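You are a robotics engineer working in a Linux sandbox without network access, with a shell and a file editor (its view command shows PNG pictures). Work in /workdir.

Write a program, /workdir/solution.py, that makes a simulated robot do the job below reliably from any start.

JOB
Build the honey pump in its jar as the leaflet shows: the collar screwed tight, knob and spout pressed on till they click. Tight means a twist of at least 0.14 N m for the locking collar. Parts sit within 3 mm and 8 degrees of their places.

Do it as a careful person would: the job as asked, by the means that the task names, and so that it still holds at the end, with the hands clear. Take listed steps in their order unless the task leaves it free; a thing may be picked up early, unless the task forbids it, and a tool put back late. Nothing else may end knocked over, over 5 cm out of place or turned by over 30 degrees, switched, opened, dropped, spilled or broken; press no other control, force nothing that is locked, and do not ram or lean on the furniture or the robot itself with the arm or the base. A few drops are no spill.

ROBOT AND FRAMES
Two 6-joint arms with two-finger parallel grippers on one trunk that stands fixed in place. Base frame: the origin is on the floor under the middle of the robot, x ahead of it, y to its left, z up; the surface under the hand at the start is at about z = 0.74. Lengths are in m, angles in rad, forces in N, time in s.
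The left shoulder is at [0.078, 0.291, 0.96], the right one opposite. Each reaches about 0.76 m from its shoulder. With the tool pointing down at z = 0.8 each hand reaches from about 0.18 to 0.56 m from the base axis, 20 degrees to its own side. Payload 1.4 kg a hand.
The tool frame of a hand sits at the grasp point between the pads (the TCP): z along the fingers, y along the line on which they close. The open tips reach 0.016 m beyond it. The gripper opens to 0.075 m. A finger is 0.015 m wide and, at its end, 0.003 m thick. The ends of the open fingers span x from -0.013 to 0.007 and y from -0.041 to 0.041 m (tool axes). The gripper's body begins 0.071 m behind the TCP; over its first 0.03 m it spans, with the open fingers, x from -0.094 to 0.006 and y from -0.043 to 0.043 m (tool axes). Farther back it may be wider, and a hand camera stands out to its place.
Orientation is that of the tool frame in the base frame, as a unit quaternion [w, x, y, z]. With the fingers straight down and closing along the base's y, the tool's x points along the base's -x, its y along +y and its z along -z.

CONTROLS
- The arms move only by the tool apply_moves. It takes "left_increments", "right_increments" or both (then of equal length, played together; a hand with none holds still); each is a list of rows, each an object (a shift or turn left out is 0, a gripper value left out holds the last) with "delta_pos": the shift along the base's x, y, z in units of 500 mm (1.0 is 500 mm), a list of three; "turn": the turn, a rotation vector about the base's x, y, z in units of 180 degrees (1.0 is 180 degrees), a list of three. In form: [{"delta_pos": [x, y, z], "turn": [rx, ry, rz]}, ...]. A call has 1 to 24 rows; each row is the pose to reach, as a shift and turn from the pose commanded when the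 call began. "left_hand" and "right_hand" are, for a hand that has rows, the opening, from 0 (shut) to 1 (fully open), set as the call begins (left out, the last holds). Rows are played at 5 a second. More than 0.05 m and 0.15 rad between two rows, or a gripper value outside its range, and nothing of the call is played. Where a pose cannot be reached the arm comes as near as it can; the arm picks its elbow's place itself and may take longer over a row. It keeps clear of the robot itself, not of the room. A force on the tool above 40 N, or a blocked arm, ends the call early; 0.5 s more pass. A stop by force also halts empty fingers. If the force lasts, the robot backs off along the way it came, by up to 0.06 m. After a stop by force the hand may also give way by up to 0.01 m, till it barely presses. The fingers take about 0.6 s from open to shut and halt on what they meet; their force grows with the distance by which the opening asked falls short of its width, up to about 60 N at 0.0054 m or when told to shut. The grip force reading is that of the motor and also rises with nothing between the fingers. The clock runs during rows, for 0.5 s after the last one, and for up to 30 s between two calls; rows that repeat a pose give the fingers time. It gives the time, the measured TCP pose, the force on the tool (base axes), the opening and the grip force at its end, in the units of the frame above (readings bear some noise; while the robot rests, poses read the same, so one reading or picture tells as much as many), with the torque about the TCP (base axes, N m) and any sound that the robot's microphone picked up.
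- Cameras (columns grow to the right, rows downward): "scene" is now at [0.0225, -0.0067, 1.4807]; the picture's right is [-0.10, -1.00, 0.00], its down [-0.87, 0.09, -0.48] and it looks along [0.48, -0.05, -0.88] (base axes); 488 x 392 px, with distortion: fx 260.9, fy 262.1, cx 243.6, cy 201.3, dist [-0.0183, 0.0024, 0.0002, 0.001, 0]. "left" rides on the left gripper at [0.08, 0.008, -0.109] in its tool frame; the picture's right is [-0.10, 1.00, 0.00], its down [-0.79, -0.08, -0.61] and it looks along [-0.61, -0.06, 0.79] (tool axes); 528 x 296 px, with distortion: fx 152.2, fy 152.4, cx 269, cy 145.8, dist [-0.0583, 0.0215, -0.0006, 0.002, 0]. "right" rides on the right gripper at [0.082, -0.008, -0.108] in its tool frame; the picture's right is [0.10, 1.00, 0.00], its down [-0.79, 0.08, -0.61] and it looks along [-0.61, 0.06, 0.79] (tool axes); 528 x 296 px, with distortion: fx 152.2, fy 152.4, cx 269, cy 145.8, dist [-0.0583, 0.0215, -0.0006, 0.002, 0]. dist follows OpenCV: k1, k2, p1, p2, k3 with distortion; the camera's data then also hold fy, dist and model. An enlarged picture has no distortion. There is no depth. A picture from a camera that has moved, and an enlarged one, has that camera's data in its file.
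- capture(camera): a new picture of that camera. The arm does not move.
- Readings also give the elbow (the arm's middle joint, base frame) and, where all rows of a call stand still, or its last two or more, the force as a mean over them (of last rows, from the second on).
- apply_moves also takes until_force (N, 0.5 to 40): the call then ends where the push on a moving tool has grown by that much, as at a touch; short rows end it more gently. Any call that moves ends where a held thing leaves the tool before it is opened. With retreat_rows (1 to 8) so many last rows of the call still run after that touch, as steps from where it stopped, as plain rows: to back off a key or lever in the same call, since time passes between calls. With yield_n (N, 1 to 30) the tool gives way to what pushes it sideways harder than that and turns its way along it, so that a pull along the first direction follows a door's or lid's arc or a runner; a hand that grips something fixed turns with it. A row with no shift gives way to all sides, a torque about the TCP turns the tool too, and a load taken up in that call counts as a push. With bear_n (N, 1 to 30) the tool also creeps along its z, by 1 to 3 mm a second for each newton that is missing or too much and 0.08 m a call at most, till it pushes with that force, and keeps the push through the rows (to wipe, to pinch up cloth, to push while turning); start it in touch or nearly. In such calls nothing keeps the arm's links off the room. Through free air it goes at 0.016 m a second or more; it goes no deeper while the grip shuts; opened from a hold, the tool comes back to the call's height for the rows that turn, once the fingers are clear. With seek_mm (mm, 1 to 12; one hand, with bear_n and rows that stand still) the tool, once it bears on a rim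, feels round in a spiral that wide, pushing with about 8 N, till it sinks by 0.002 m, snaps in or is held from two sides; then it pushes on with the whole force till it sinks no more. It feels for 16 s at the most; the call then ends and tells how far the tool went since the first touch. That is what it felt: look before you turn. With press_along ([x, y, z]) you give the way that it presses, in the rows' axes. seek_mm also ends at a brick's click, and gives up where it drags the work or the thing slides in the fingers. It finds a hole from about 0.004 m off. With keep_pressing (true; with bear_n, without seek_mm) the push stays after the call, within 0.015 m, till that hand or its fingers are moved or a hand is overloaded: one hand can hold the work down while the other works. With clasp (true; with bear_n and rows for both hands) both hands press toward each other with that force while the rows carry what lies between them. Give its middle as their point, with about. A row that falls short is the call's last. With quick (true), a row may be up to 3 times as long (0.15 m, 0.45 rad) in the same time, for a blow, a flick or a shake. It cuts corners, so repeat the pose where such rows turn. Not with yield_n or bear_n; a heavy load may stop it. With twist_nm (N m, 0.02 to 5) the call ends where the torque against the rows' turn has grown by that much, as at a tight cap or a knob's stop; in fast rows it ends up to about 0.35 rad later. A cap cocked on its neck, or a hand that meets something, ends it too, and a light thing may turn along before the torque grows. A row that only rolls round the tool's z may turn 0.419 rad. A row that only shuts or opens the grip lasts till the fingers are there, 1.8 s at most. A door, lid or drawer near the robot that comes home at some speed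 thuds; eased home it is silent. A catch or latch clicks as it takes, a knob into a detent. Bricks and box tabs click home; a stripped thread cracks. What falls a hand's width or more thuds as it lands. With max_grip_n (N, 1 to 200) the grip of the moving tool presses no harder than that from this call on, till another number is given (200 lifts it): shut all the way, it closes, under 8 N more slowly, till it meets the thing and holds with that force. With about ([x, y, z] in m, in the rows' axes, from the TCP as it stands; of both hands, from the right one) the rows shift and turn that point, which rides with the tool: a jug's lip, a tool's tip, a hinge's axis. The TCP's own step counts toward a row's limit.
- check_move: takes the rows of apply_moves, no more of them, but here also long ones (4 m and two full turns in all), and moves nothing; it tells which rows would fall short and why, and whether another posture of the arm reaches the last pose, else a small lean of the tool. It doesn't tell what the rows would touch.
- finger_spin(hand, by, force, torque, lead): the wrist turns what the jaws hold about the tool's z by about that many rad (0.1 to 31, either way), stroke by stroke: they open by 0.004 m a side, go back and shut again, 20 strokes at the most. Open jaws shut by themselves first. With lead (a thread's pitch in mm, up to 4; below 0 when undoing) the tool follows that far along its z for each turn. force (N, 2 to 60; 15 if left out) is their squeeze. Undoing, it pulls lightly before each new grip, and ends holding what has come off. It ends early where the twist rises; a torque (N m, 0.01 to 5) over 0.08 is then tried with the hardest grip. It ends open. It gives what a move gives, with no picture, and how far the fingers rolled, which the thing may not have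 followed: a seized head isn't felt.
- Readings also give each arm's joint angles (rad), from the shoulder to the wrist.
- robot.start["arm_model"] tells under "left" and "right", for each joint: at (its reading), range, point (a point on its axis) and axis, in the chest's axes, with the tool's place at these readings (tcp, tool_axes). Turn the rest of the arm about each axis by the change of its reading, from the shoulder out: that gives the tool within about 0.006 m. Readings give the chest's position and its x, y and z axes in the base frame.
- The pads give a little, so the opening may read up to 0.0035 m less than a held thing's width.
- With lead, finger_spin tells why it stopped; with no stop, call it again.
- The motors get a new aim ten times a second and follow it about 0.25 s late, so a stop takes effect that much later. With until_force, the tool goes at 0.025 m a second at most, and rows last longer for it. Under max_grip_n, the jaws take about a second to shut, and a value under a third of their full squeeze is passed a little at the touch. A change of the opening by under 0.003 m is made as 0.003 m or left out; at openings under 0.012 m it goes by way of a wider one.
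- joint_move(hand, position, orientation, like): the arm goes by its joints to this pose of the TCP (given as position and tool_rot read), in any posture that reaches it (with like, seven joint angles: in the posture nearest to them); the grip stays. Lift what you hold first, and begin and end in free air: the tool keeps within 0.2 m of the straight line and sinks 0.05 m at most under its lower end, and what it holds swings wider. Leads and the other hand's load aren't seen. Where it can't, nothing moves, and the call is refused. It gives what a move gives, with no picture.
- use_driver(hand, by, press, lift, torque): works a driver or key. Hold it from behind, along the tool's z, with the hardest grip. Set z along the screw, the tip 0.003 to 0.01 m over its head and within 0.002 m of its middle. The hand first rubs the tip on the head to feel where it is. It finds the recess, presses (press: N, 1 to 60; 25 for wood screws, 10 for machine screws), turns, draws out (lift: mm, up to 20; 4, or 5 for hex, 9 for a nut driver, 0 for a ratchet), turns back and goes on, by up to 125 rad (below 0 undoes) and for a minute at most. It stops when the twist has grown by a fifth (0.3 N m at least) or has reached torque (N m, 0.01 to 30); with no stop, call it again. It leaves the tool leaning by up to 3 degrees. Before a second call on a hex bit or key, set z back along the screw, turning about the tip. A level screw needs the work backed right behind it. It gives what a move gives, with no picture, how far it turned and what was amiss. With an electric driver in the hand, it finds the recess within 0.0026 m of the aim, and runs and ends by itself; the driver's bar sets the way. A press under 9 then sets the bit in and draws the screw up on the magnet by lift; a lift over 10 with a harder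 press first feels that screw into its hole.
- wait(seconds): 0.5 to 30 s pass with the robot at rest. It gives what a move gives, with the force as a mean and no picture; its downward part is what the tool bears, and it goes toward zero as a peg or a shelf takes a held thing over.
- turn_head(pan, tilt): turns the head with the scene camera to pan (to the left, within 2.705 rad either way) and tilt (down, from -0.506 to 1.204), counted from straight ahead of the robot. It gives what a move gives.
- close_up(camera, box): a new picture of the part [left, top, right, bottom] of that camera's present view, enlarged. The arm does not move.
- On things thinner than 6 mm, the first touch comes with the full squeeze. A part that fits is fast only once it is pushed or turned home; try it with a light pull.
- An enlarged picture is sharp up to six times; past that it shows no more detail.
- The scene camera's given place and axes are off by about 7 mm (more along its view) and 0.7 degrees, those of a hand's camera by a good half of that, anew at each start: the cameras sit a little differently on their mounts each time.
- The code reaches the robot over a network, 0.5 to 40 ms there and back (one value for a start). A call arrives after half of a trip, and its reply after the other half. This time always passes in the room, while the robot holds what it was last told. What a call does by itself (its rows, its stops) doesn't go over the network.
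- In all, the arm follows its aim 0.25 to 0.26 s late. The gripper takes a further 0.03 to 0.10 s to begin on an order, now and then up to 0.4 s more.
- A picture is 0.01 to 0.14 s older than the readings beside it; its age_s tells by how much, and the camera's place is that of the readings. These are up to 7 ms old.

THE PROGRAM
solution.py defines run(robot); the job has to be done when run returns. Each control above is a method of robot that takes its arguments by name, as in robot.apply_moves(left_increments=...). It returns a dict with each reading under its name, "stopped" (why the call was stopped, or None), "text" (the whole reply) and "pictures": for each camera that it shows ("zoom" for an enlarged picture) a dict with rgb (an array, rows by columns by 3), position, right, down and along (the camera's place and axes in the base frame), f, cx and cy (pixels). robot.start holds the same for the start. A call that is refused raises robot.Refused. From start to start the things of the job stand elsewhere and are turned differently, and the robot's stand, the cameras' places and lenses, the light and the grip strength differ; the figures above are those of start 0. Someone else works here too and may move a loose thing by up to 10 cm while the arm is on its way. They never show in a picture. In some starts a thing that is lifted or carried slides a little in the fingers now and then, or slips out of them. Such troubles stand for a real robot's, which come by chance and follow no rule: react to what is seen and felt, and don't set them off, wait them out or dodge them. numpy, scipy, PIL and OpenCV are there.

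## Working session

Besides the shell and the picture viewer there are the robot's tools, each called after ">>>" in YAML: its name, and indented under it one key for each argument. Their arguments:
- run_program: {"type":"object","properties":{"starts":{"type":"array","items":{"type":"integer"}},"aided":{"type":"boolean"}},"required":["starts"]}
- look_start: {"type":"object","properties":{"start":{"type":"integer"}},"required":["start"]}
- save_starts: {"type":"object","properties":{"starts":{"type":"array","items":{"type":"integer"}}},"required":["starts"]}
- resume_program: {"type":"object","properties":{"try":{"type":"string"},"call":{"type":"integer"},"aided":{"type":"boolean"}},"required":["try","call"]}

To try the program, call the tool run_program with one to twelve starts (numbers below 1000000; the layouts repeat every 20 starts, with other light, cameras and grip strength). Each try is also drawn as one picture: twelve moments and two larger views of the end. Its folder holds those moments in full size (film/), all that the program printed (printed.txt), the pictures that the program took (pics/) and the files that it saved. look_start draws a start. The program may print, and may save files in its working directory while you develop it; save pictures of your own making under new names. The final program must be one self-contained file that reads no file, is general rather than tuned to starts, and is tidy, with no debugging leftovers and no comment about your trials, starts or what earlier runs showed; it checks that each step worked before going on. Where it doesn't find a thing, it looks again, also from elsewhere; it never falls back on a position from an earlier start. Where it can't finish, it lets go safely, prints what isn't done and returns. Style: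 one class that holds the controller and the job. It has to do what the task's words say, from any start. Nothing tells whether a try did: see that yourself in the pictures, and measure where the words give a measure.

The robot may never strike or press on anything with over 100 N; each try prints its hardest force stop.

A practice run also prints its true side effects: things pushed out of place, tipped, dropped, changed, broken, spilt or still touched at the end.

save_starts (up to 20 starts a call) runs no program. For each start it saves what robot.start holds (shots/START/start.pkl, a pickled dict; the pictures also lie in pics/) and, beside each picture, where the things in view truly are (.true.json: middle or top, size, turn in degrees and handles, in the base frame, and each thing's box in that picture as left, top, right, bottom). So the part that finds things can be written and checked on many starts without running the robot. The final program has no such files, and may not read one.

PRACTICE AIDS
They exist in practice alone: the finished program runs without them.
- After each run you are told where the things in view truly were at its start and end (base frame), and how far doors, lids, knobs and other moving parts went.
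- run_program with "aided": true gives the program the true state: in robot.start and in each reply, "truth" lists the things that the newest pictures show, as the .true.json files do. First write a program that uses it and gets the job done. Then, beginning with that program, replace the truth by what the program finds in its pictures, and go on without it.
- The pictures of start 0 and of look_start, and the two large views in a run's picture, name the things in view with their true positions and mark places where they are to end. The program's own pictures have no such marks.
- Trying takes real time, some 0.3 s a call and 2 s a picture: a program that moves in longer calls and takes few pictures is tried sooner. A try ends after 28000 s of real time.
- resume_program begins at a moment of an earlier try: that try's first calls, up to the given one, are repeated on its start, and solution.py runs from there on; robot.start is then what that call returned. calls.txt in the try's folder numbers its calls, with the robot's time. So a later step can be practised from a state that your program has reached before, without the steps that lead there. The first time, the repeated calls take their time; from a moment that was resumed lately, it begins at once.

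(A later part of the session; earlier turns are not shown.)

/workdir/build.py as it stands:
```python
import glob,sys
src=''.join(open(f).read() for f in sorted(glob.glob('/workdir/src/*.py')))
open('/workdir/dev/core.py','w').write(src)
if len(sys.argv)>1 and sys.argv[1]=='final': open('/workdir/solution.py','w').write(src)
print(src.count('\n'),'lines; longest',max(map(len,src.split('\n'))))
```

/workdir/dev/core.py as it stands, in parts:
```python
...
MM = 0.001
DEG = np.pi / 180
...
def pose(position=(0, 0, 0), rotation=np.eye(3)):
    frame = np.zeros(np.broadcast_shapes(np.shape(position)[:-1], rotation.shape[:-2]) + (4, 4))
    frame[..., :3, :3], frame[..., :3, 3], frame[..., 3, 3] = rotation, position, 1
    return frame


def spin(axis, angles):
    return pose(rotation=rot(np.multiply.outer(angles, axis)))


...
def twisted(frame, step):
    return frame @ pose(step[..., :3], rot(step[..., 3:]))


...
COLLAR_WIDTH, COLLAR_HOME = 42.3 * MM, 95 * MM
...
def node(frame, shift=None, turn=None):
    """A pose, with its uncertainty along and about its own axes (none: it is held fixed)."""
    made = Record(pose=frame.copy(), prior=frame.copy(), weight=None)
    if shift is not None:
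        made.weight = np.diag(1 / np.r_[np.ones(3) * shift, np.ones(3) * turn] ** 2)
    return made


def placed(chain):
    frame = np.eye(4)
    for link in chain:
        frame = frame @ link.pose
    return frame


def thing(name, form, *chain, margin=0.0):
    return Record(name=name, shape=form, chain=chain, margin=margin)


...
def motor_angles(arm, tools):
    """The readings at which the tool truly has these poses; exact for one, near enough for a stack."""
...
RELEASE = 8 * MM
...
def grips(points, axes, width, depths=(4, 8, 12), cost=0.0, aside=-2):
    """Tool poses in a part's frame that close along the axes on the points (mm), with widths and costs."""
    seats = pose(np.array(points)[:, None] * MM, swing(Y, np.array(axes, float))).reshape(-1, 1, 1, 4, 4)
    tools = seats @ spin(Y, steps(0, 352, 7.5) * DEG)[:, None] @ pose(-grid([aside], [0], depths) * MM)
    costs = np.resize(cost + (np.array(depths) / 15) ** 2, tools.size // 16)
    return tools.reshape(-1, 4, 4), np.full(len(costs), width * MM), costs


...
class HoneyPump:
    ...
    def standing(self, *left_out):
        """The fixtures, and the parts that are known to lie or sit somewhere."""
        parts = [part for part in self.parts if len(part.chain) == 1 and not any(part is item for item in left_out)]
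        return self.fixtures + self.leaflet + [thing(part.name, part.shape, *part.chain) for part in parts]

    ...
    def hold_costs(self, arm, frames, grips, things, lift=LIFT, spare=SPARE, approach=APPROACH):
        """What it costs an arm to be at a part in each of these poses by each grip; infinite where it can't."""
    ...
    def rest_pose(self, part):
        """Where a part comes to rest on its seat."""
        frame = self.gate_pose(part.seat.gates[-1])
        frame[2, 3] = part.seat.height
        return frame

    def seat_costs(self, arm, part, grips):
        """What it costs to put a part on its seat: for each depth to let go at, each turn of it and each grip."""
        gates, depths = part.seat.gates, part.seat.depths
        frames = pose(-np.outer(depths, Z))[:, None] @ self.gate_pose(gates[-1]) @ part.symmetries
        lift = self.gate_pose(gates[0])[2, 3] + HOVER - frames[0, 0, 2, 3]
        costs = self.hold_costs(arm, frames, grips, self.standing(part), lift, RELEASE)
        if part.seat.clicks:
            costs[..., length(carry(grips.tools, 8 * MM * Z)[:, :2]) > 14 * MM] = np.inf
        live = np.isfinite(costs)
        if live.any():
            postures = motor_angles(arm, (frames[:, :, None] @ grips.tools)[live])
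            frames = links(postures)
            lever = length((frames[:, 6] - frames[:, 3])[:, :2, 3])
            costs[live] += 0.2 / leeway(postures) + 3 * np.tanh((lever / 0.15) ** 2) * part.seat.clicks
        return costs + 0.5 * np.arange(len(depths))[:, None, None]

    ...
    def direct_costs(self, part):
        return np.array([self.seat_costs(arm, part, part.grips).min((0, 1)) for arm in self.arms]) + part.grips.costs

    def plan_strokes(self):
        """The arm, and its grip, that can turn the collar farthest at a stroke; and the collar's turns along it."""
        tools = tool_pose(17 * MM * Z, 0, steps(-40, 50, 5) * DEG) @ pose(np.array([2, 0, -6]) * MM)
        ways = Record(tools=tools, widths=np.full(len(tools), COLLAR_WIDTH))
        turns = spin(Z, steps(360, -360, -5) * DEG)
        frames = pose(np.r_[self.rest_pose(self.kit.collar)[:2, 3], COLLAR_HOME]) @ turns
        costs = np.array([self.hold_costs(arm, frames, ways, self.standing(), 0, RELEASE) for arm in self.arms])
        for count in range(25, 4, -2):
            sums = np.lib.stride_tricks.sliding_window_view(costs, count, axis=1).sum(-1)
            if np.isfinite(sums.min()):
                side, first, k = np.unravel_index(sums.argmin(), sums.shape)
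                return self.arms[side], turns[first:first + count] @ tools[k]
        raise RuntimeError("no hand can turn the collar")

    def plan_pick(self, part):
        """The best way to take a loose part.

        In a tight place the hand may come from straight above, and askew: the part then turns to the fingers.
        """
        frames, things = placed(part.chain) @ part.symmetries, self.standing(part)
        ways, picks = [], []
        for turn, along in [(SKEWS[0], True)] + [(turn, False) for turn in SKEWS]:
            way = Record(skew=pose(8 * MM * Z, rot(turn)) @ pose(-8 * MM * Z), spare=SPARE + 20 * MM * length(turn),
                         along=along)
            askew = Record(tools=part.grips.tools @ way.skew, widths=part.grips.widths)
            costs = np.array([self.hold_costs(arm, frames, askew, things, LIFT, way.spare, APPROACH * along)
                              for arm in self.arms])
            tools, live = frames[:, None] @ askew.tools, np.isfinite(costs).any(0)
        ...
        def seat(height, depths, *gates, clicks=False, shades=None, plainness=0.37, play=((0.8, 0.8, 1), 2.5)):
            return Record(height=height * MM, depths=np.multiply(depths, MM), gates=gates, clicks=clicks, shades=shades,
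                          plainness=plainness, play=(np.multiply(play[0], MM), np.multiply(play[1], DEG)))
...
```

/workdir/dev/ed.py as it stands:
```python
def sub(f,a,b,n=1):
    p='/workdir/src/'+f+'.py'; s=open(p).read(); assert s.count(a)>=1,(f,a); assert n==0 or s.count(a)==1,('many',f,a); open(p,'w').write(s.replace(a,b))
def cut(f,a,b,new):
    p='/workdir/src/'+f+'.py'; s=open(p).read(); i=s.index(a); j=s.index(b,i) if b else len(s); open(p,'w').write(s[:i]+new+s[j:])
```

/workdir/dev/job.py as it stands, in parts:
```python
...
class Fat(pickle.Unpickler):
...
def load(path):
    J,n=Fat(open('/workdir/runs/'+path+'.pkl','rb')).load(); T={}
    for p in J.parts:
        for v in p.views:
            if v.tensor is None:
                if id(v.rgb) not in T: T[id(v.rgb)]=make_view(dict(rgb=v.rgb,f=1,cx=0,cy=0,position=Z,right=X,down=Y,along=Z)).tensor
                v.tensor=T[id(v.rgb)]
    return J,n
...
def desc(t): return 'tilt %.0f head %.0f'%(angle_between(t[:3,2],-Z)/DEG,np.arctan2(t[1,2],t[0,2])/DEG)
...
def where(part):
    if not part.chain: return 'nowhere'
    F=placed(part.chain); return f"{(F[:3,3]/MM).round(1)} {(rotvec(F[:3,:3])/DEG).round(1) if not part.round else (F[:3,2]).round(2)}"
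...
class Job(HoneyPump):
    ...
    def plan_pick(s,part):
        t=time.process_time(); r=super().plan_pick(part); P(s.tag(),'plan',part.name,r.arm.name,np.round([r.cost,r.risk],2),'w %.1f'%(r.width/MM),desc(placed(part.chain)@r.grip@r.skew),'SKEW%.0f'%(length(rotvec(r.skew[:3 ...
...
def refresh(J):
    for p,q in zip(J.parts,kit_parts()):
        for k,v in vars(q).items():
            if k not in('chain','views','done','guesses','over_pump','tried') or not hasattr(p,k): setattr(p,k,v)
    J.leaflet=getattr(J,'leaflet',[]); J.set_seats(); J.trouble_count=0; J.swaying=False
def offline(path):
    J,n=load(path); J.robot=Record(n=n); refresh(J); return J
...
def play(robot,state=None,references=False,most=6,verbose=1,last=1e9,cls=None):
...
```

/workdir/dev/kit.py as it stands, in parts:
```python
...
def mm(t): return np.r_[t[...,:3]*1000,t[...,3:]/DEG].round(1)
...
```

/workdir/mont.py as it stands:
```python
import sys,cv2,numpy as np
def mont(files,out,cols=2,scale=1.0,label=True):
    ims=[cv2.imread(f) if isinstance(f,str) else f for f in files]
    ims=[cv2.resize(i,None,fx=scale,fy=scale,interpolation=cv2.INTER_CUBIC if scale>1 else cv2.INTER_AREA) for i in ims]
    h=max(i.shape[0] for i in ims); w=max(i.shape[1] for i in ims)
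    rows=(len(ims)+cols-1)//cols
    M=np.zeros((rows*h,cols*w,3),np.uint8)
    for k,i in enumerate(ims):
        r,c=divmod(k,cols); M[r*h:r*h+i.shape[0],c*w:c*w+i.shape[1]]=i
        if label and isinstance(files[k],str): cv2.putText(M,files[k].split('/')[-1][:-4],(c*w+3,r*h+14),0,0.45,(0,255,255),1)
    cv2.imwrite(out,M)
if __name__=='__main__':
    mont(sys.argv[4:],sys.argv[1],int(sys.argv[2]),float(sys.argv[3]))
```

View /tmp/b.png

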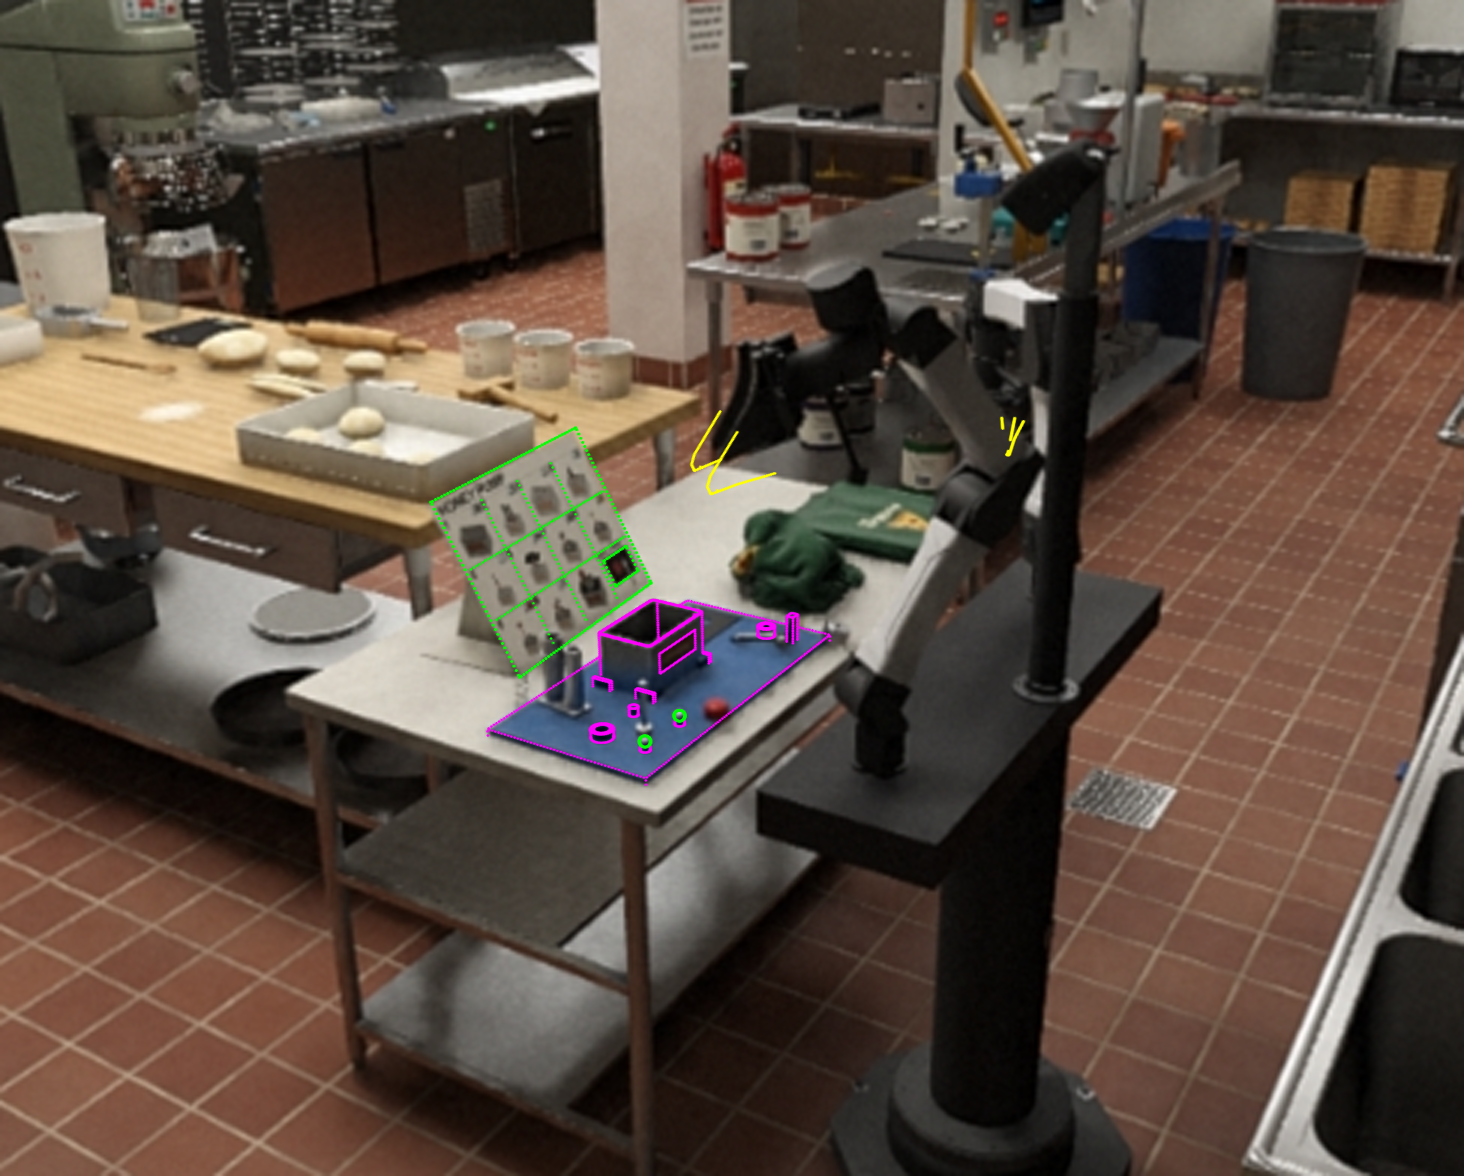

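```bash
cd /workdir; cat > solution.py <<'E'
import sys; sys.path.insert(0,'/workdir/dev')
from job import *
def run(robot): play(robot,most=9,last=425)
E
```

```text
(no output)
```

>>> run_program:
  starts: [2005]
  aided: true

```text
start 2005: the program ran to its end; ended at 525 s after 425 calls; force stops 0; side effects: hp lid is still touched; picture: runs/075_start2005/film.png
truly, at the start (base frame, m): pump body middle [0.618, 0.223, 0.81], turned 170.0 degrees; valve ball middle [0.44, 0.27, 0.768], turned -90.0 degrees; valve ball middle [0.44, 0.18, 0.768], turned -90.0 degrees; pump spring middle [0.691, 0.233, 0.767], turned 13.0 degrees; pump plunger middle [0.467, 0.233, 0.796], turned -36.0 degrees; jar lid middle [0.6, -0.11, 0.768], turned -90.0 degrees; portion ring middle [0.47, -0.222, 0.745], turned -41.0 degrees; locking collar middle [0.386, -0.206, 0.76], turned -30.0 degrees; pump knob middle [0.407, 0.131, 0.766], turned -49.0 degrees; pump spout middle [0.475, -0.106, 0.766], turned -57.0 degrees; green staff t-shirt middle [0.55, -0.355, 0.784], its own corners (two of the hem, then the upper outer ends) [[0.454, -0.373, 0.742], [0.565, -0.339, 0.741], [0.456, -0.453, 0.749], [0.474, -0.293, 0.741]], the middle of its top edge [0.656, -0.385, 0.746], 12% lying open; honey jar middle [0.565, 0.065, 0.799], turned -90.0 degrees; pump board middle [0.535, 0.065, 0.77], turned -90.0 degrees
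truly, at the end (base frame, m): pump body middle [0.565, 0.066, 0.814], turned -91.0 degrees; pump plunger middle [0.565, 0.085, 0.879], turned -56.0 degrees; jar lid middle [0.565, 0.065, 0.886], turned -91.0 degrees; pump knob middle [0.407, 0.131, 0.766], turned -49.0 degrees; pump spout middle [0.475, -0.106, 0.766], turned -57.0 degrees; honey jar middle [0.565, 0.065, 0.799], turned -90.0 degrees; pump board middle [0.535, 0.065, 0.77], turned -90.0 degrees; pump leaflet middle [0.865, -0.04, 0.873], turned -85.0 degrees; green staff t-shirt middle [0.55, -0.355, 0.784], its own corners (two of the hem, then the upper outer ends) [[0.454, -0.373, 0.742], [0.565, -0.339, 0.741], [0.456, -0.453, 0.749], [0.474, -0.293, 0.741]], the middle of its top edge [0.656, -0.385, 0.746], 12% lying open
CRASH KeyError('last call')
real 645 cpu 103 mem 298
```

```bash
cd /workdir; cp old/final_c.py solution.py; sed -n '/DONE install_plunger/,$p' runs/075_start2005/log.txt | grep -v "line_up\|grasp" | head -40; ls runs/075_start2005
```

```text
[345] DONE install_plunger t=423
== state plunger at call 345
   scene agreement 0.82
[350] !! ["left hand out of reach, approached as far as the arm can: row 21 (row 21: the arm can't take that pose from this posture; short by 0.01 m and 0.017 rad)"] [array([ 0.46, -0.57,  1.03,  1.31,  0.11, -0.01]), array([0.26, 0.84, 1.18, 0.33, 0.91, 0.51])]
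[355] confirm lid right 0.26 agree 0.71 0.6/0 [ 0.2 -0.2 -0.  -0.  -0.  -0.1]
[355] plan lid right [10.4   0.81] w 48.8 tilt 38 head -0  at [  35.1 -175.6    0. ] [-0.  -0.  -0.1] 1s
[361] confirm lid right 0.15 agree 0.61 0.5/0 [ 0.1  0.1 -0.  -0.  -0.  -0. ]
[373] measure lid slip [-1.6  0.4 -0.5  0.1 -0.3 -0.1] at [  34.9 -175.9   42.1] [-0.1  0.4] agree [0.71 0.77]
[378] set_down True [-135.4  -60.1    0.5] [ 0.4  0.  -0.2] (np.float64(inf),)
[383] confirm lid right 0.41 agree 0.87 207.0/0 [-3.2 -2.1 -0.5 -0.4 -0.  -0.6]
[383] plan lid left [4.48 0.81] w 48.8 tilt 53 head -1  at [-138.6  -62.2    0. ] [ 0.  -0.  -0.7] 0s
[390] confirm lid left 0.37 agree 0.75 207.2/0 [-0.2  0.1  0.  -0.  -0.  -0.1]
[400] measure lid slip [-0.   0.2 -0.   0.2 -0.2  0.1] at [-139.9  -62.1   43.6] [ 0.1 -0.1] agree [0.84 0.84]
   scene agreement 0.83
[404] put lid left tilt 53 head -0 14.0 cost 3.3
[412] measure lid slip [ 0.1 -0.2  0.5 -0.6  0.1 -0.1] at [ -2.2  10.5 195.3] [ 0.4 -0.6] agree [0.81 0.85 0.83] host [-0.5  0.6  4.3] [-0. -0. -1.]
[421] measure lid slip [ 0.1 -0.2 -0.3  0.3  0.   0.1] at [  0.2   6.7 155.8] [0.3 0.1] agree [0.82 0.81 0.8 ] host [-0.7  0.4  4.3] [-0.  -0.  -0.4]
[425] TROUBLE install_lid KeyError('last call') snap < look < measure < sight < align < put < install
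Traceback (most recent call last):
  File "/workdir/dev/job.py", line 64, in logged
    try: step(*a)
         ~~~~^^^^
  File "/workdir/dev/core.py", line 2153, in install
    self.leave(arm, self.put(arm, turn, depth))
                    ~~~~~~~~^^^^^^^^^^^^^^^^^^
  File "/workdir/dev/job.py", line 97, in put
    h=super().put(arm,turn,depth); P(s.tag(),'  in, offset',(s.offset(arm,arm.part.seat.gates[-1],turn)/MM).round(1),'helpers',len(h)); return h
  File "/workdir/dev/core.py", line 1995, in put
    self.align(arm, gate, turn, helpers)
    ~~~~~~~~~~^^^^^^^^^^^^^^^^^^^^^^^^^^
  File "/workdir/dev/core.py", line 1963, in align
    self.sight(arm, gate, helpers)
    ~~~~~~~~~~^^^^^^^^^^^^^^^^^^^^
  File "/workdir/dev/core.py", line 1958, in sight
    self.measure(arm, middle, 0.8 * form.reach + 25 * MM, helpers, [gate.host])
    ~~~~~~~~~~~~^^^^^^^^^^^^^^^^^^^^^^^^^^^^^^^^^^^^^^^^^^^^^^^^^^^^^^^^^^^^^^^
  File "/workdir/dev/job.py", line 150, in measure
    held=arm.part.chain[1]; was=held.pose; F0=s.held_pose(arm); H=[placed(h.chain) for h in hosts]; super().measure(arm,around,radius,helpers,hosts); V=LAST['fit'][0][0]; V=V[1::2]+V[-1:]
                                                                                                    ~~~~~~~~~~~~~~~^^^^^^^^^^^^^^^^^^^^^^^^^^^^^^^^^
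  File "/workdir/dev/core.py", line 1919, in measure
body.pkl
calls.txt
film
film.png
find_parts.pkl
first_ball.pkl
log.txt
pics
plunger.pkl
printed.txt
s
second_ball.pkl
solution.py
spring.pkl
survey35.png
tape.pkl
```

```bash
cd /workdir; export OMP_NUM_THREADS=1 OPENBLAS_NUM_THREADS=1; cat > /tmp/l5.py <<'E'
import sys; sys.path.insert(0,'/workdir/dev')
from job import *
J=offline('075_start2005/plunger'); lid=J.kit.lid
D=J.direct_costs(lid); rest=J.rest_pose(lid)
for a,arm in enumerate(J.arms):
    ks=np.flatnonzero(np.isfinite(D[a])); print(arm.name,len(ks),'flaws',mm(arm.flaws[:6]),(arm.flaws[12:18]/DEG).round(1))
    for k in ks[np.argsort(D[a][ks])][:60]:
        t=rest@lid.grips.tools[k]
        print('  ',k,'%.1f'%D[a][k],'w %.1f'%(lid.grips.widths[k]/MM),desc(t),(lid.grips.tools[k][:3,3]/MM).round(),motor_angles(arm,t).round(2))
for xy,yaw in (((57,235),40),((-138,-60),0)):
    lid.chain=(node(pose(np.r_[xy,0]*MM)@spin(Z,yaw*DEG)),); p=J.plan_pick(lid)
    print(costs:=J.seat_costs(p.arm,lid,Record(tools=p.grip[None],widths=np.array([p.width]))).ravel())
E
python3 /tmp/l5.py
```

```text
left 37 flaws [-11.4  -8.5  -1.6   0.5  -1.    0.7] [ 0.4 -0.4 -0.6 -3.3 -3.8  7.8]
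   472 3.4 w 48.8 tilt 68 head -1 [30.  0. 24.] [-0.53  0.77  1.65 -0.32  0.52 -0.37]
   477 3.4 w 48.8 tilt 60 head -1 [28.  0. 27.] [-0.51  0.77  1.52 -0.06  0.48 -0.42]
   471 3.5 w 48.8 tilt 68 head -1 [34.  0. 23.] [-0.52  0.78  1.63 -0.32  0.52 -0.36]
   478 3.5 w 48.8 tilt 60 head -1 [26.  0. 28.] [-0.51  0.76  1.53 -0.06  0.48 -0.42]
   467 3.5 w 48.8 tilt 75 head -1 [34.  0. 22.] [-0.54  0.8   1.73 -0.59  0.56 -0.31]
   468 3.5 w 48.8 tilt 75 head -1 [30.  0. 23.] [-0.54  0.79  1.75 -0.59  0.56 -0.31]
   480 3.6 w 48.8 tilt 53 head -1 [31.  0. 26.] [-0.49  0.82  1.33  0.21  0.43 -0.45]
   474 3.6 w 48.8 tilt 68 head -1 [25.  0. 26.] [-0.53  0.75  1.67 -0.33  0.53 -0.37]
   473 3.6 w 48.8 tilt 68 head -1 [27.  0. 25.] [-0.53  0.76  1.66 -0.33  0.53 -0.37]
   481 3.7 w 48.8 tilt 53 head -1 [28.  0. 28.] [-0.5   0.81  1.34  0.21  0.43 -0.46]
   469 3.7 w 48.8 tilt 75 head -1 [27.  0. 24.] [-0.54  0.78  1.77 -0.6   0.57 -0.31]
   482 3.7 w 48.8 tilt 53 head -1 [27.  0. 29.] [-0.5   0.8   1.35  0.21  0.43 -0.46]
   486 3.8 w 48.8 tilt 45 head -1 [28.  0. 31.] [-0.48  0.89  1.11  0.49  0.38 -0.49]
   476 3.8 w 48.8 tilt 60 head -1 [30.  0. 25.] [-0.51  0.78  1.51 -0.06  0.48 -0.42]
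   470 3.9 w 48.8 tilt 75 head -1 [25.  0. 24.] [-0.54  0.78  1.78 -0.6   0.57 -0.31]
   339 3.9 w 48.8 tilt 60 head -1 [28.  0. 21.] [-0.51  0.78  1.53 -0.08  0.48 -0.42]
   479 3.9 w 48.8 tilt 53 head -1 [34.  0. 24.] [-0.49  0.84  1.31  0.21  0.43 -0.45]
   340 4.0 w 48.8 tilt 60 head -1 [26.  0. 22.] [-0.51  0.77  1.54 -0.08  0.48 -0.42]
   337 4.1 w 48.8 tilt 68 head -1 [25.  0. 20.] [-0.53  0.76  1.68 -0.35  0.53 -0.37]
   343 4.2 w 48.8 tilt 53 head -1 [27.  0. 23.] [-0.5   0.81  1.36  0.19  0.43 -0.46]
   342 4.2 w 48.8 tilt 53 head -1 [28.  0. 22.] [-0.5   0.82  1.35  0.19  0.43 -0.46]
   336 4.3 w 48.8 tilt 68 head -1 [27.  0. 19.] [-0.53  0.77  1.67 -0.34  0.53 -0.37]
   346 4.3 w 48.8 tilt 45 head -1 [28.  0. 25.] [-0.48  0.89  1.13  0.47  0.38 -0.49]
   338 4.3 w 48.8 tilt 60 head -1 [30.  0. 19.] [-0.51  0.79  1.51 -0.07  0.48 -0.42]
   485 4.5 w 48.8 tilt 45 head -1 [29.  0. 29.] [-0.48  0.9   1.1   0.49  0.37 -0.48]
   334 4.7 w 48.8 tilt 68 head -1 [34.  0. 17.] [-0.52  0.79  1.63 -0.34  0.52 -0.36]
   341 4.9 w 48.8 tilt 53 head -1 [31.  0. 20.] [-0.49  0.83  1.34  0.19  0.43 -0.45]
   345 5.0 w 48.8 tilt 45 head -1 [29.  0. 23.] [-0.48  0.9   1.12  0.47  0.37 -0.48]
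   475 7.2 w 48.8 tilt 60 head -1 [34.  0. 23.] [-0.51  0.79  1.49 -0.05  0.48 -0.41]
   484 7.3 w 48.8 tilt 45 head -1 [31.  0. 27.] [-0.48  0.91  1.09  0.49  0.37 -0.48]
   335 7.7 w 48.8 tilt 68 head -1 [30.  0. 18.] [-0.53  0.78  1.65 -0.34  0.53 -0.37]
   344 7.8 w 48.8 tilt 45 head -1 [31.  0. 21.] [-0.48  0.91  1.11  0.47  0.37 -0.48]
   483 8.7 w 48.8 tilt 45 head -1 [34.  0. 24.] [-0.47  0.92  1.08  0.49  0.37 -0.48]
   466 8.8 w 48.8 tilt 82 head -1 [25.  0. 23.] [-0.56  0.83  1.84 -0.87  0.6  -0.24]
   465 8.8 w 48.8 tilt 82 head -1 [27.  0. 22.] [-0.55  0.84  1.83 -0.86  0.59 -0.24]
   464 9.4 w 48.8 tilt 82 head -1 [30.  0. 22.] [-0.55  0.84  1.82 -0.86  0.59 -0.24]
   333 10.6 w 48.8 tilt 75 head -1 [25.  0. 18.] [-0.54  0.79  1.78 -0.62  0.57 -0.31]
right 35 flaws [10.9 -3.6 -6.4 -0.1 -1.5  0.4] [ 0.2 -0.3 -0.7  1.5 -1.9 -1.3]
   56 2.3 w 9.5 tilt 83 head 89 [ 38. -16.  18.] [ 0.33  1.2   1.03 -0.31  1.23 -0.31]
   163 2.5 w 9.5 tilt 83 head 89 [38. -4. 18.] [ 0.35  1.22  0.99 -0.31  1.21 -0.29]
   57 2.6 w 9.5 tilt 83 head 89 [ 38. -20.  18.] [ 0.32  1.19  1.04 -0.31  1.24 -0.32]
   164 2.6 w 9.5 tilt 83 head 89 [38. -8. 18.] [ 0.34  1.21  1.   -0.31  1.22 -0.3 ]
   60 2.9 w 9.5 tilt 75 head 89 [ 38. -20.  19.] [ 0.34  1.19  0.87  0.14  1.17 -0.57]
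   165 2.9 w 9.5 tilt 83 head 89 [ 38. -12.  19.] [ 0.34  1.2   1.01 -0.31  1.23 -0.3 ]
   58 2.9 w 9.5 tilt 83 head 89 [ 38. -24.  19.] [ 0.32  1.18  1.05 -0.3   1.24 -0.32]
   61 3.0 w 9.5 tilt 75 head 89 [ 38. -24.  20.] [ 0.33  1.18  0.88  0.14  1.17 -0.58]
   59 3.1 w 9.5 tilt 75 head 89 [ 38. -16.  18.] [ 0.34  1.2   0.86  0.13  1.16 -0.56]
   270 3.5 w 9.5 tilt 83 head 89 [38.  8. 18.] [ 0.37  1.24  0.94 -0.3   1.19 -0.27]
   271 3.7 w 9.5 tilt 83 head 89 [38.  4. 18.] [ 0.36  1.23  0.96 -0.31  1.2  -0.28]
   472 3.7 w 48.8 tilt 68 head -1 [30.  0. 24.] [ 0.73  0.98  1.19 -0.09 -0.65  0.4 ]
   467 3.7 w 48.8 tilt 75 head -1 [34.  0. 22.] [ 0.75  0.99  1.31 -0.37 -0.7   0.3 ]
   468 3.7 w 48.8 tilt 75 head -1 [30.  0. 23.] [ 0.75  0.98  1.33 -0.38 -0.7   0.3 ]
   471 3.8 w 48.8 tilt 68 head -1 [34.  0. 23.] [ 0.73  1.    1.17 -0.08 -0.64  0.39]
   474 3.9 w 48.8 tilt 68 head -1 [25.  0. 26.] [ 0.74  0.97  1.22 -0.09 -0.65  0.4 ]
   272 3.9 w 9.5 tilt 83 head 89 [38. -0. 19.] [ 0.35  1.22  0.97 -0.31  1.21 -0.28]
   469 3.9 w 48.8 tilt 75 head -1 [27.  0. 24.] [ 0.76  0.97  1.35 -0.38 -0.71  0.3 ]
   473 3.9 w 48.8 tilt 68 head -1 [27.  0. 25.] [ 0.74  0.97  1.21 -0.09 -0.65  0.4 ]
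   470 4.1 w 48.8 tilt 75 head -1 [25.  0. 24.] [ 0.76  0.96  1.36 -0.38 -0.71  0.31]
   478 4.3 w 48.8 tilt 60 head -1 [26.  0. 28.] [ 0.72  1.01  1.02  0.2  -0.58  0.48]
   477 4.4 w 48.8 tilt 60 head -1 [28.  0. 27.] [ 0.72  1.02  1.01  0.2  -0.58  0.47]
   337 4.4 w 48.8 tilt 68 head -1 [25.  0. 20.] [ 0.74  0.98  1.23 -0.11 -0.65  0.4 ]
   336 4.6 w 48.8 tilt 68 head -1 [27.  0. 19.] [ 0.74  0.98  1.22 -0.1  -0.65  0.4 ]
   340 4.8 w 48.8 tilt 60 head -1 [26.  0. 22.] [ 0.72  1.02  1.03  0.18 -0.58  0.48]
   339 4.9 w 48.8 tilt 60 head -1 [28.  0. 21.] [ 0.72  1.03  1.02  0.19 -0.58  0.47]
   334 5.0 w 48.8 tilt 68 head -1 [34.  0. 17.] [ 0.73  1.01  1.18 -0.1  -0.64  0.39]
   476 5.2 w 48.8 tilt 60 head -1 [30.  0. 25.] [ 0.72  1.03  1.    0.21 -0.58  0.47]
   338 5.7 w 48.8 tilt 60 head -1 [30.  0. 19.] [ 0.72  1.04  1.01  0.19 -0.58  0.47]
   335 8.0 w 48.8 tilt 68 head -1 [30.  0. 18.] [ 0.73  0.99  1.2  -0.1  -0.65  0.4 ]
   466 8.9 w 48.8 tilt 82 head -1 [25.  0. 23.] [ 0.77  1.    1.44 -0.68 -0.75  0.19]
   465 8.9 w 48.8 tilt 82 head -1 [27.  0. 22.] [ 0.77  1.01  1.43 -0.67 -0.75  0.19]
   464 9.5 w 48.8 tilt 82 head -1 [30.  0. 22.] [ 0.77  1.01  1.42 -0.67 -0.75  0.19]
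   475 10.4 w 48.8 tilt 60 head -1 [34.  0. 23.] [ 0.71  1.05  0.97  0.21 -0.58  0.47]
   333 10.9 w 48.8 tilt 75 head -1 [25.  0. 18.] [ 0.76  0.98  1.36 -0.4  -0.71  0.31]
[345] plan lid left [4.69 0.84] w 48.8 tilt 45 head 40  at [ 57. 235.   0.] [ 0.  0. 40.] 0s
[2.7333 3.2019 4.3506]
[345] plan lid left [4.47 0.81] w 48.8 tilt 53 head -0  at [-138.  -60.    0.] [0. 0. 0.] 0s
[   inf 3.8413 3.0156]
```

```bash
cd /workdir; export OMP_NUM_THREADS=1 OPENBLAS_NUM_THREADS=1; cat > /tmp/l6.py <<'E'
import sys; sys.path.insert(0,'/workdir/dev')
from job import *
J=offline('075_start2005/plunger'); lid=J.kit.lid; pl=J.kit.plunger; body=J.kit.body
print(where(pl),where(body),J.rest_pose(pl)[:3,3])
rest=J.rest_pose(lid); b0=body.chain
def rep(tag):
    D=J.direct_costs(lid); out=[]
    for a in range(2):
        ks=np.flatnonzero(np.isfinite(D[a])); k=D[a].argmin()
        out.append(f"{len(ks)} best {D[a][k]:.1f} w{lid.grips.widths[k]/MM:.0f} {desc(rest@lid.grips.tools[k])}")
    print(tag,' | '.join(out))
R=J.rest_pose(pl)
for ax,name in ((-X,'+y'),(X,'-y'),(Y,'+x'),(-Y,'-x')):
    for d in (0,1,2,3,5):
        pl.chain=(node(R@spin(ax,d*DEG)),); rep(f'lean {name} {d}')
pl.chain=(node(R),)
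for d in (-3,-2,-1,1,2,3):
    body.chain=(node(spin(Z,d*DEG)@pose(placed(b0)[:3,3])),); pl.chain=(node(J.rest_pose(pl)),); rep(f'body yaw {d}')
E
python3 /tmp/l6.py; grep -h "watch plunger" runs/07[0-2]*/log.txt | cut -c1-90 | awk '{print $5,$6,$7,$8,$9,$10,$11,$12}' | head -40; python3 mont.py /tmp/b.png 3 1.0 runs/073_start2005/pics/{324,326,327,330,354,383}_zoom.png
```

```text
[-0.4 20.6 84. ] [-0. -0.  1.] [-0.8  0.6  4.3] [-0.  -0.  -0.5] [-0.0006  0.0207  0.083 ]
lean +y 0 37 best 3.4 w49 tilt 68 head -1 | 35 best 2.3 w10 tilt 83 head 89
lean +y 1 0 best inf w10 tilt 82 head -91 | 12 best 2.3 w10 tilt 83 head 89
lean +y 2 0 best inf w10 tilt 82 head -91 | 12 best 2.3 w10 tilt 83 head 89
lean +y 3 0 best inf w10 tilt 82 head -91 | 12 best 2.3 w10 tilt 83 head 89
lean +y 5 0 best inf w10 tilt 82 head -91 | 12 best 2.3 w10 tilt 83 head 89
lean -y 0 37 best 3.4 w49 tilt 68 head -1 | 35 best 2.3 w10 tilt 83 head 89
lean -y 1 37 best 3.1 w49 tilt 68 head -1 | 35 best 2.3 w10 tilt 83 head 89
lean -y 2 37 best 3.0 w49 tilt 68 head -1 | 35 best 2.3 w10 tilt 83 head 89
lean -y 3 37 best 2.9 w49 tilt 68 head -1 | 35 best 2.3 w10 tilt 83 head 89
lean -y 5 37 best 2.9 w49 tilt 68 head -1 | 35 best 2.3 w10 tilt 83 head 89
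lean +x 0 37 best 3.4 w49 tilt 68 head -1 | 35 best 2.3 w10 tilt 83 head 89
lean +x 1 37 best 3.4 w49 tilt 60 head -1 | 35 best 2.3 w10 tilt 83 head 89
lean +x 2 37 best 3.2 w49 tilt 60 head -1 | 35 best 2.3 w10 tilt 83 head 89
lean +x 3 37 best 3.1 w49 tilt 60 head -1 | 35 best 2.3 w10 tilt 83 head 89
lean +x 5 37 best 2.9 w49 tilt 60 head -1 | 35 best 2.4 w10 tilt 83 head 89
lean -x 0 37 best 3.4 w49 tilt 68 head -1 | 35 best 2.3 w10 tilt 83 head 89
lean -x 1 37 best 3.5 w49 tilt 68 head -1 | 35 best 2.3 w10 tilt 83 head 89
lean -x 2 36 best 3.6 w49 tilt 68 head -1 | 34 best 2.3 w10 tilt 83 head 89
lean -x 3 36 best 3.7 w49 tilt 75 head -1 | 34 best 2.3 w10 tilt 83 head 89
lean -x 5 35 best 3.7 w49 tilt 75 head -1 | 34 best 2.3 w10 tilt 83 head 89
body yaw -3 37 best 3.4 w49 tilt 68 head -1 | 38 best 1.9 w10 tilt 75 head 89
body yaw -2 37 best 3.4 w49 tilt 68 head -1 | 38 best 2.0 w10 tilt 75 head 89
body yaw -1 37 best 3.4 w49 tilt 68 head -1 | 37 best 2.3 w10 tilt 83 head 89
body yaw 1 42 best 3.5 w49 tilt 68 head -1 | 32 best 2.5 w10 tilt 83 head 89
body yaw 2 45 best 3.2 w10 tilt 82 head -91 | 32 best 2.7 w10 tilt 83 head 89
body yaw 3 45 best 3.0 w10 tilt 82 head -91 | 32 best 2.8 w10 tilt 83 head 89
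[-0.3 20.3 84.1] [0. 0. 1.] [0.55 0.61
[ 0.4 20.4 84.1] [-0.01 0.01 1. ]
[-0.5 19.2 83.9] [-0.01 0. 1. ] [0.72
[-0.1 19.3 84.2] [-0.01 0. 1. ] [0.71
[ 0.9 20.4 84. ] [-0. 0. 1.]
[ 0.5 20.8 84. ] [-0. -0.01 1.
[ 0.5 20. 84.2] [-0.01 0. 1. ]
[-0.3 19.9 83.6] [0. 0. 1.] [0.65 0.6
[ 0.6 20.8 83.5] [ 0.01 -0.01 1.
[-0.4 19.7 84. ] [-0.01 0.01 1. ]
[ 0.6 19.5 84.2] [-0.01 -0. 1. ]
[ 0.8 19.8 83.5] [ 0.01 -0. 1.
[ 0.8 21. 83.6] [ 0. -0. 1.]
[-0.9 20.5 84.1] [-0.01 -0. 1. ] [0.5
[ 0.4 20.3 83.4] [0. 0. 1.] [0.6
[ 0.7 19.8 84.2] [-0.01 0. 1. ]
[-0.7 18.9 84. ] [0. 0.01 1. ]
[-1.2 20.3 84.3] [-0.01 0. 1. ] [0.67
[ 1. 20.3 84.2] [-0.01 -0. 1. ]
[ 0.1 19.1 84.1] [-0.01 0. 1. ]
[-0.2 19.9 84.1] [-0.01 0. 1. ] [0.71
[ 0.6 19.4 83.9] [-0. 0. 1.] [0.71
[ 1.8 19.9 83.9] [-0.02 -0. 1. ]
[ 1.7 19.3 85.1] [-0.03 0.01 1. ]
[ 0.7 19.5 85.2] [-0.02 0. 1. ]
[ 1. 19.6 83.8] [-0.01 0. 1. ]
[ 0.5 19.6 83.2] [ 0. -0. 1.]
[-1. 20.5 84.2] [-0. 0. 1.] [0.73 0.73
[ 0.3 19.9 84. ] [ 0. -0.
[-0.3 19.7 83.9] [-0. 0. 1.] [0.72 0.7
[ 0.8 21.7 84.4] [-0.01 -0. 1. ]
[ 0.3 19.7 84. ] [ 0.01 -0.01
[-0.6 20.9 83.8] [-0. -0. 1.] [0.67 0.5
[ 0. 21.4 83.9] [-0. -0. 1.] [0.74
[-0.1 20.3 84.2] [-0. 0. 1.] [0.66 0.71
[ 0.3 20. 84.2] [-0. 0.01 1. ]
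[ 0.5 20.2 84.2] [-0.01 0. 1. ]
[ 1.1 20.2 83.9] [-0.01 0. 1. ]
[ 0.3 20.1 83.3] [-0. -0. 1.] [0.73
```

View /tmp/b.png

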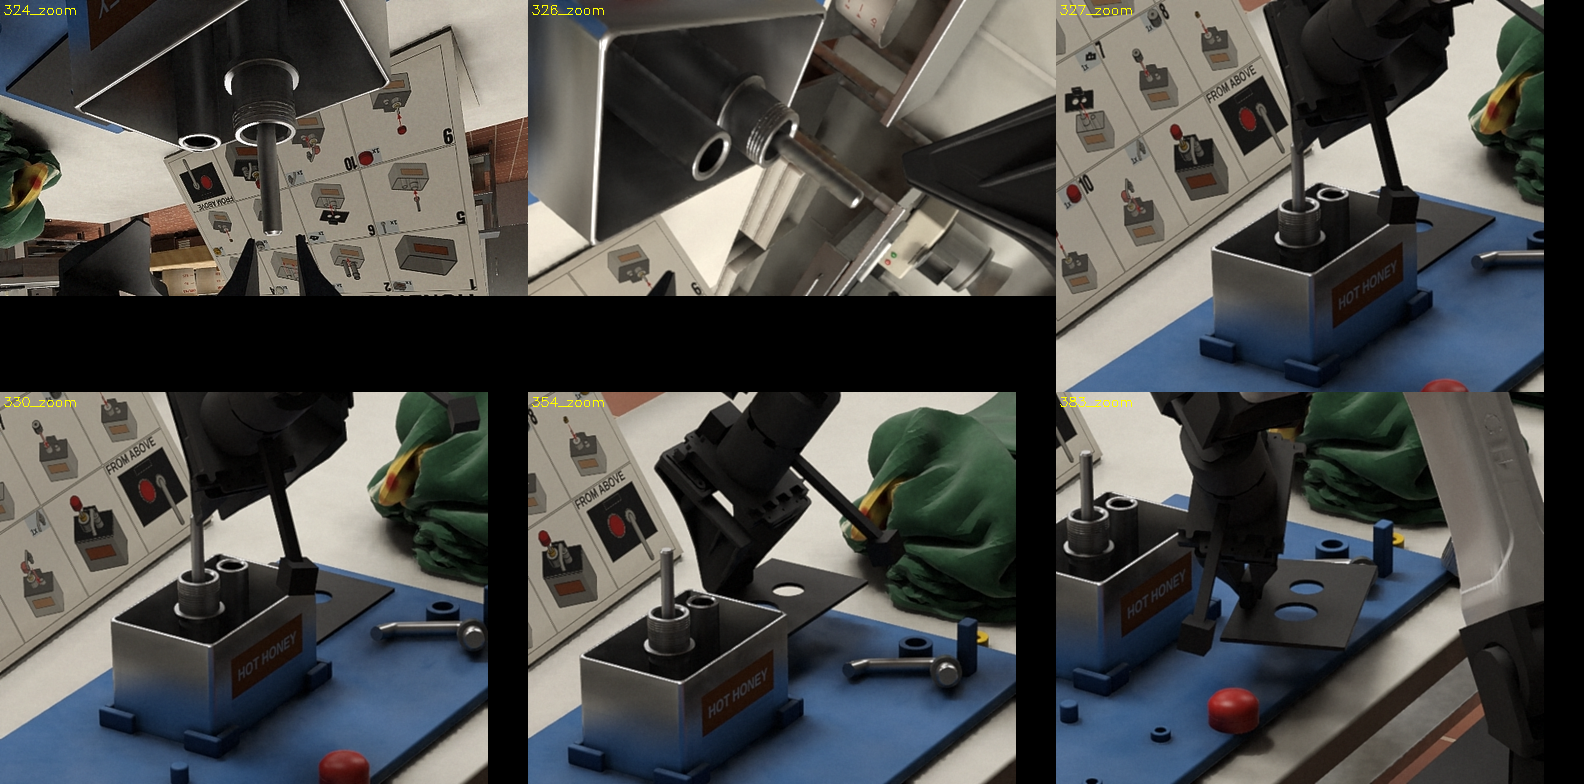

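```bash
cd /workdir; export OMP_NUM_THREADS=1 OPENBLAS_NUM_THREADS=1; cat > /tmp/e21.py <<'E'
import sys; sys.path.insert(0,'/workdir/dev')
from ed import sub, cut
sub('j_plan','''    def seat_costs(self, arm, part, grips):
''','''    def obstacles(self, *left_out):
        """What a plan has to keep clear of. The parts on the pump's body give way, and count as in their places."""
        fitted = [part for part in self.parts[1:] if part.done and part.chain]
        return (self.standing(*left_out, *fitted)
                + [thing(part.name, part.shape, node(self.rest_pose(part))) for part in fitted])

    def seat_costs(self, arm, part, grips):
''')
sub('j_plan','self.hold_costs(arm, frames, grips, self.standing(part), lift, RELEASE)','self.hold_costs(arm, frames, grips, self.obstacles(part), lift, RELEASE)')
sub('j_plan','ways, self.standing(), 0, RELEASE)','ways, self.obstacles(), 0, RELEASE)')
sub('j_plan','placed(part.chain) @ part.symmetries, self.standing(part)','placed(part.chain) @ part.symmetries, self.obstacles(part)')
E
ls src; grep -n "def seat_costs" src/*.py; python3 /tmp/e21.py; python3 build.py; python3 /tmp/l6.py | head -8
cat > /tmp/l7.py <<'E'
"""sensitivity of the seat plans to the estimates of the parts already fitted"""
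import sys; sys.path.insert(0,'/workdir/dev')
from job import *
import job
job.P=lambda *a: None
rng=np.random.default_rng(1)
order=['spring','plunger','lid','collar','tighten_collar','ring','knob']
nxt=dict(zip(order,['plunger','lid','collar','strokes','ring','knob','spout']))
for run in sys.argv[1:]:
    for st in order:
        if not os.path.exists(f'/workdir/runs/{run}/{st}.pkl'): continue
        J,n=Fat(open(f'/workdir/runs/{run}/{st}.pkl','rb')).load(); J.robot=Record(n=n); refresh(J)
        if st in ('tighten_collar','ring','knob'): J.kit.collar.seat.height=COLLAR_HOME
        base={p.name:placed(p.chain) for p in J.parts if p.done and p.chain}; out=[]
        for k in range(6):
            for p in J.parts:
                if p.name in base:
                    sd=np.r_[.7*MM,.7*MM,.3*MM,(np.array([.05,.05,1]) if p.name=='body' else np.array([.4,.4,1]) if p.name=='lid' else np.ones(3))*DEG]
                    p.chain=(node(twisted(base[p.name],rng.normal(0,sd)*(k>0))),)
            if nxt[st]=='strokes':
                try: out.append('%d'%len(J.plan_strokes()[1]))
                except RuntimeError: out.append('NONE')
            else:
                D=J.direct_costs(getattr(J.kit,nxt[st])); out.append('%.1f(%d)'%(D.min(),(D<8).sum()))
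        print(run,nxt[st],' '.join(out),flush=True)
E
ls -d runs/072* runs/071* | tr '\n' ' '; (timeout 400 python3 /tmp/l7.py 072_start405 072_start417 > /tmp/o1.txt 2>&1 &); timeout 400 python3 /tmp/l7.py 071_start302 072_start411 072_start400; cat /tmp/o1.txt
```

```text
a_head.py
b_shapes.py
c_parts.py
d_vision.py
d_wfind.py
e_arm.py
f_grips.py
g_control.py
h_look.py
i_survey.py
j_plan.py
k_handle.py
l_job.py
src/j_plan.py:51:    def seat_costs(self, arm, part, grips):
2247 lines; longest 120
[-0.4 20.6 84. ] [-0. -0.  1.] [-0.8  0.6  4.3] [-0.  -0.  -0.5] [-0.0006  0.0207  0.083 ]
lean +y 0 37 best 3.4 w49 tilt 68 head -1 | 35 best 2.3 w10 tilt 83 head 89
lean +y 1 37 best 3.4 w49 tilt 68 head -1 | 35 best 2.3 w10 tilt 83 head 89
lean +y 2 37 best 3.4 w49 tilt 68 head -1 | 35 best 2.3 w10 tilt 83 head 89
lean +y 3 37 best 3.4 w49 tilt 68 head -1 | 35 best 2.3 w10 tilt 83 head 89
lean +y 5 37 best 3.4 w49 tilt 68 head -1 | 35 best 2.3 w10 tilt 83 head 89
lean -y 0 37 best 3.4 w49 tilt 68 head -1 | 35 best 2.3 w10 tilt 83 head 89
lean -y 1 37 best 3.4 w49 tilt 68 head -1 | 35 best 2.3 w10 tilt 83 head 89
runs/071_start302 runs/071_start303 runs/071_start305 runs/071_start306 runs/071_start307 runs/071_start308 runs/071_start309 runs/071_start310 runs/071_start312 runs/071_start314 runs/071_start315 runs/071_start316 runs/072_start400 runs/072_start401 runs/072_start402 runs/072_start403 runs/072_start404 runs/072_start405 runs/072_start411 runs/072_start413 runs/072_start416 runs/072_start417 runs/072_start418 runs/072_start419 071_start302 plunger 0.7(156) 0.7(163) 0.7(151) 0.7(162) 0.7(163) 0.7(161)
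071_start302 lid 2.5(72) 2.4(67) 2.4(70) 2.1(73) 2.5(73) 2.5(73)
071_start302 collar 0.9(123) 0.9(124) 0.9(113) 0.9(124) 0.9(113) 0.9(119)
071_start302 strokes 25 25 25 25 25 25
071_start302 ring 1.2(236) 1.2(236) 1.2(236) 1.2(236) 1.2(236) 1.2(232)
071_start302 knob 2.8(171) 2.8(168) 2.8(171) 2.8(170) 2.8(168) 2.8(171)
071_start302 spout 3.7(18) 4.2(16) 3.7(18) 3.8(16) 3.7(20) 3.6(21)
072_start411 plunger 0.7(281) 0.7(278) 0.7(280) 0.7(277) 0.7(277) 0.7(277)
072_start411 lid 1.4(213) 1.5(212) 1.5(214) 1.4(209) 1.4(200) 1.4(209)
072_start411 collar 0.9(203) 0.9(200) 0.9(199) 0.9(202) 0.9(201) 0.9(203)
072_start411 strokes 25 25 25 25 25 25
072_start411 ring 1.2(398) 1.2(392) 1.2(406) 1.2(405) 1.2(394) 1.2(411)
072_start411 knob 1.6(288) 1.6(288) 1.6(288) 1.6(282) 1.6(285) 1.6(283)
072_start411 spout 2.6(25) 3.3(21) 2.6(25) 2.0(25) 2.4(22) 2.5(22)
072_start400 plunger 0.8(315) 0.8(316) 0.8(315) 0.8(322) 0.8(317) 0.8(315)
072_start400 lid 1.3(219) 1.3(232) 1.2(219) 1.3(237) 1.3(220) 1.3(219)
072_start400 collar 1.0(222) 1.0(222) 1.0(221) 1.0(222) 1.0(222) 1.0(222)
072_start400 strokes 25 25 25 25 25 25
072_start400 ring 1.2(457) 1.2(463) 1.2(457) 1.2(457) 1.2(456) 1.3(456)
072_start400 knob 1.9(339) 1.9(341) 2.0(333) 2.0(341) 1.9(339) 1.9(336)
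072_start400 spout 3.2(39) 3.8(33) 2.9(41) 3.7(37) 3.6(38) 2.9(40)
072_start405 plunger 0.7(155) 0.7(158) 0.7(156) 0.7(169) 0.7(157) 0.7(159)
072_start405 lid 2.3(62) 2.2(62) 2.2(64) 2.0(62) 2.4(60) 2.4(58)
072_start405 collar 0.9(104) 0.9(116) 0.9(104) 0.9(104) 0.9(104) 0.9(108)
072_start405 strokes 25 25 25 25 25 25
072_start405 ring 1.1(254) 1.2(246) 1.2(242) 1.1(253) 1.2(252) 1.2(250)
072_start405 knob 2.4(173) 2.4(169) 2.4(183) 2.4(181) 2.4(172) 2.4(189)
072_start405 spout 3.2(17) 3.5(17) 3.2(17) 3.4(17) 3.2(17) 3.2(17)
072_start417 plunger 0.7(119) 0.7(119) 0.7(119) 0.7(120) 0.7(120) 0.7(119)
072_start417 lid 3.4(29) 3.4(28) 3.4(29) 3.4(29) 3.4(27) 3.4(29)
072_start417 collar 1.0(78) 1.0(78) 1.0(78) 1.0(78) 1.0(78) 1.0(78)
072_start417 strokes 19 19 19 19 19 19
072_start417 ring 1.2(180) 1.2(180) 1.2(180) 1.2(180) 1.2(180) 1.2(180)
072_start417 knob 3.3(135) 3.3(134) 3.3(135) 3.4(130) 3.4(132) 3.4(129)
072_start417 spout 3.5(7) 3.7(7) 3.5(7) 3.4(7) 3.4(7) 3.5(7)
```

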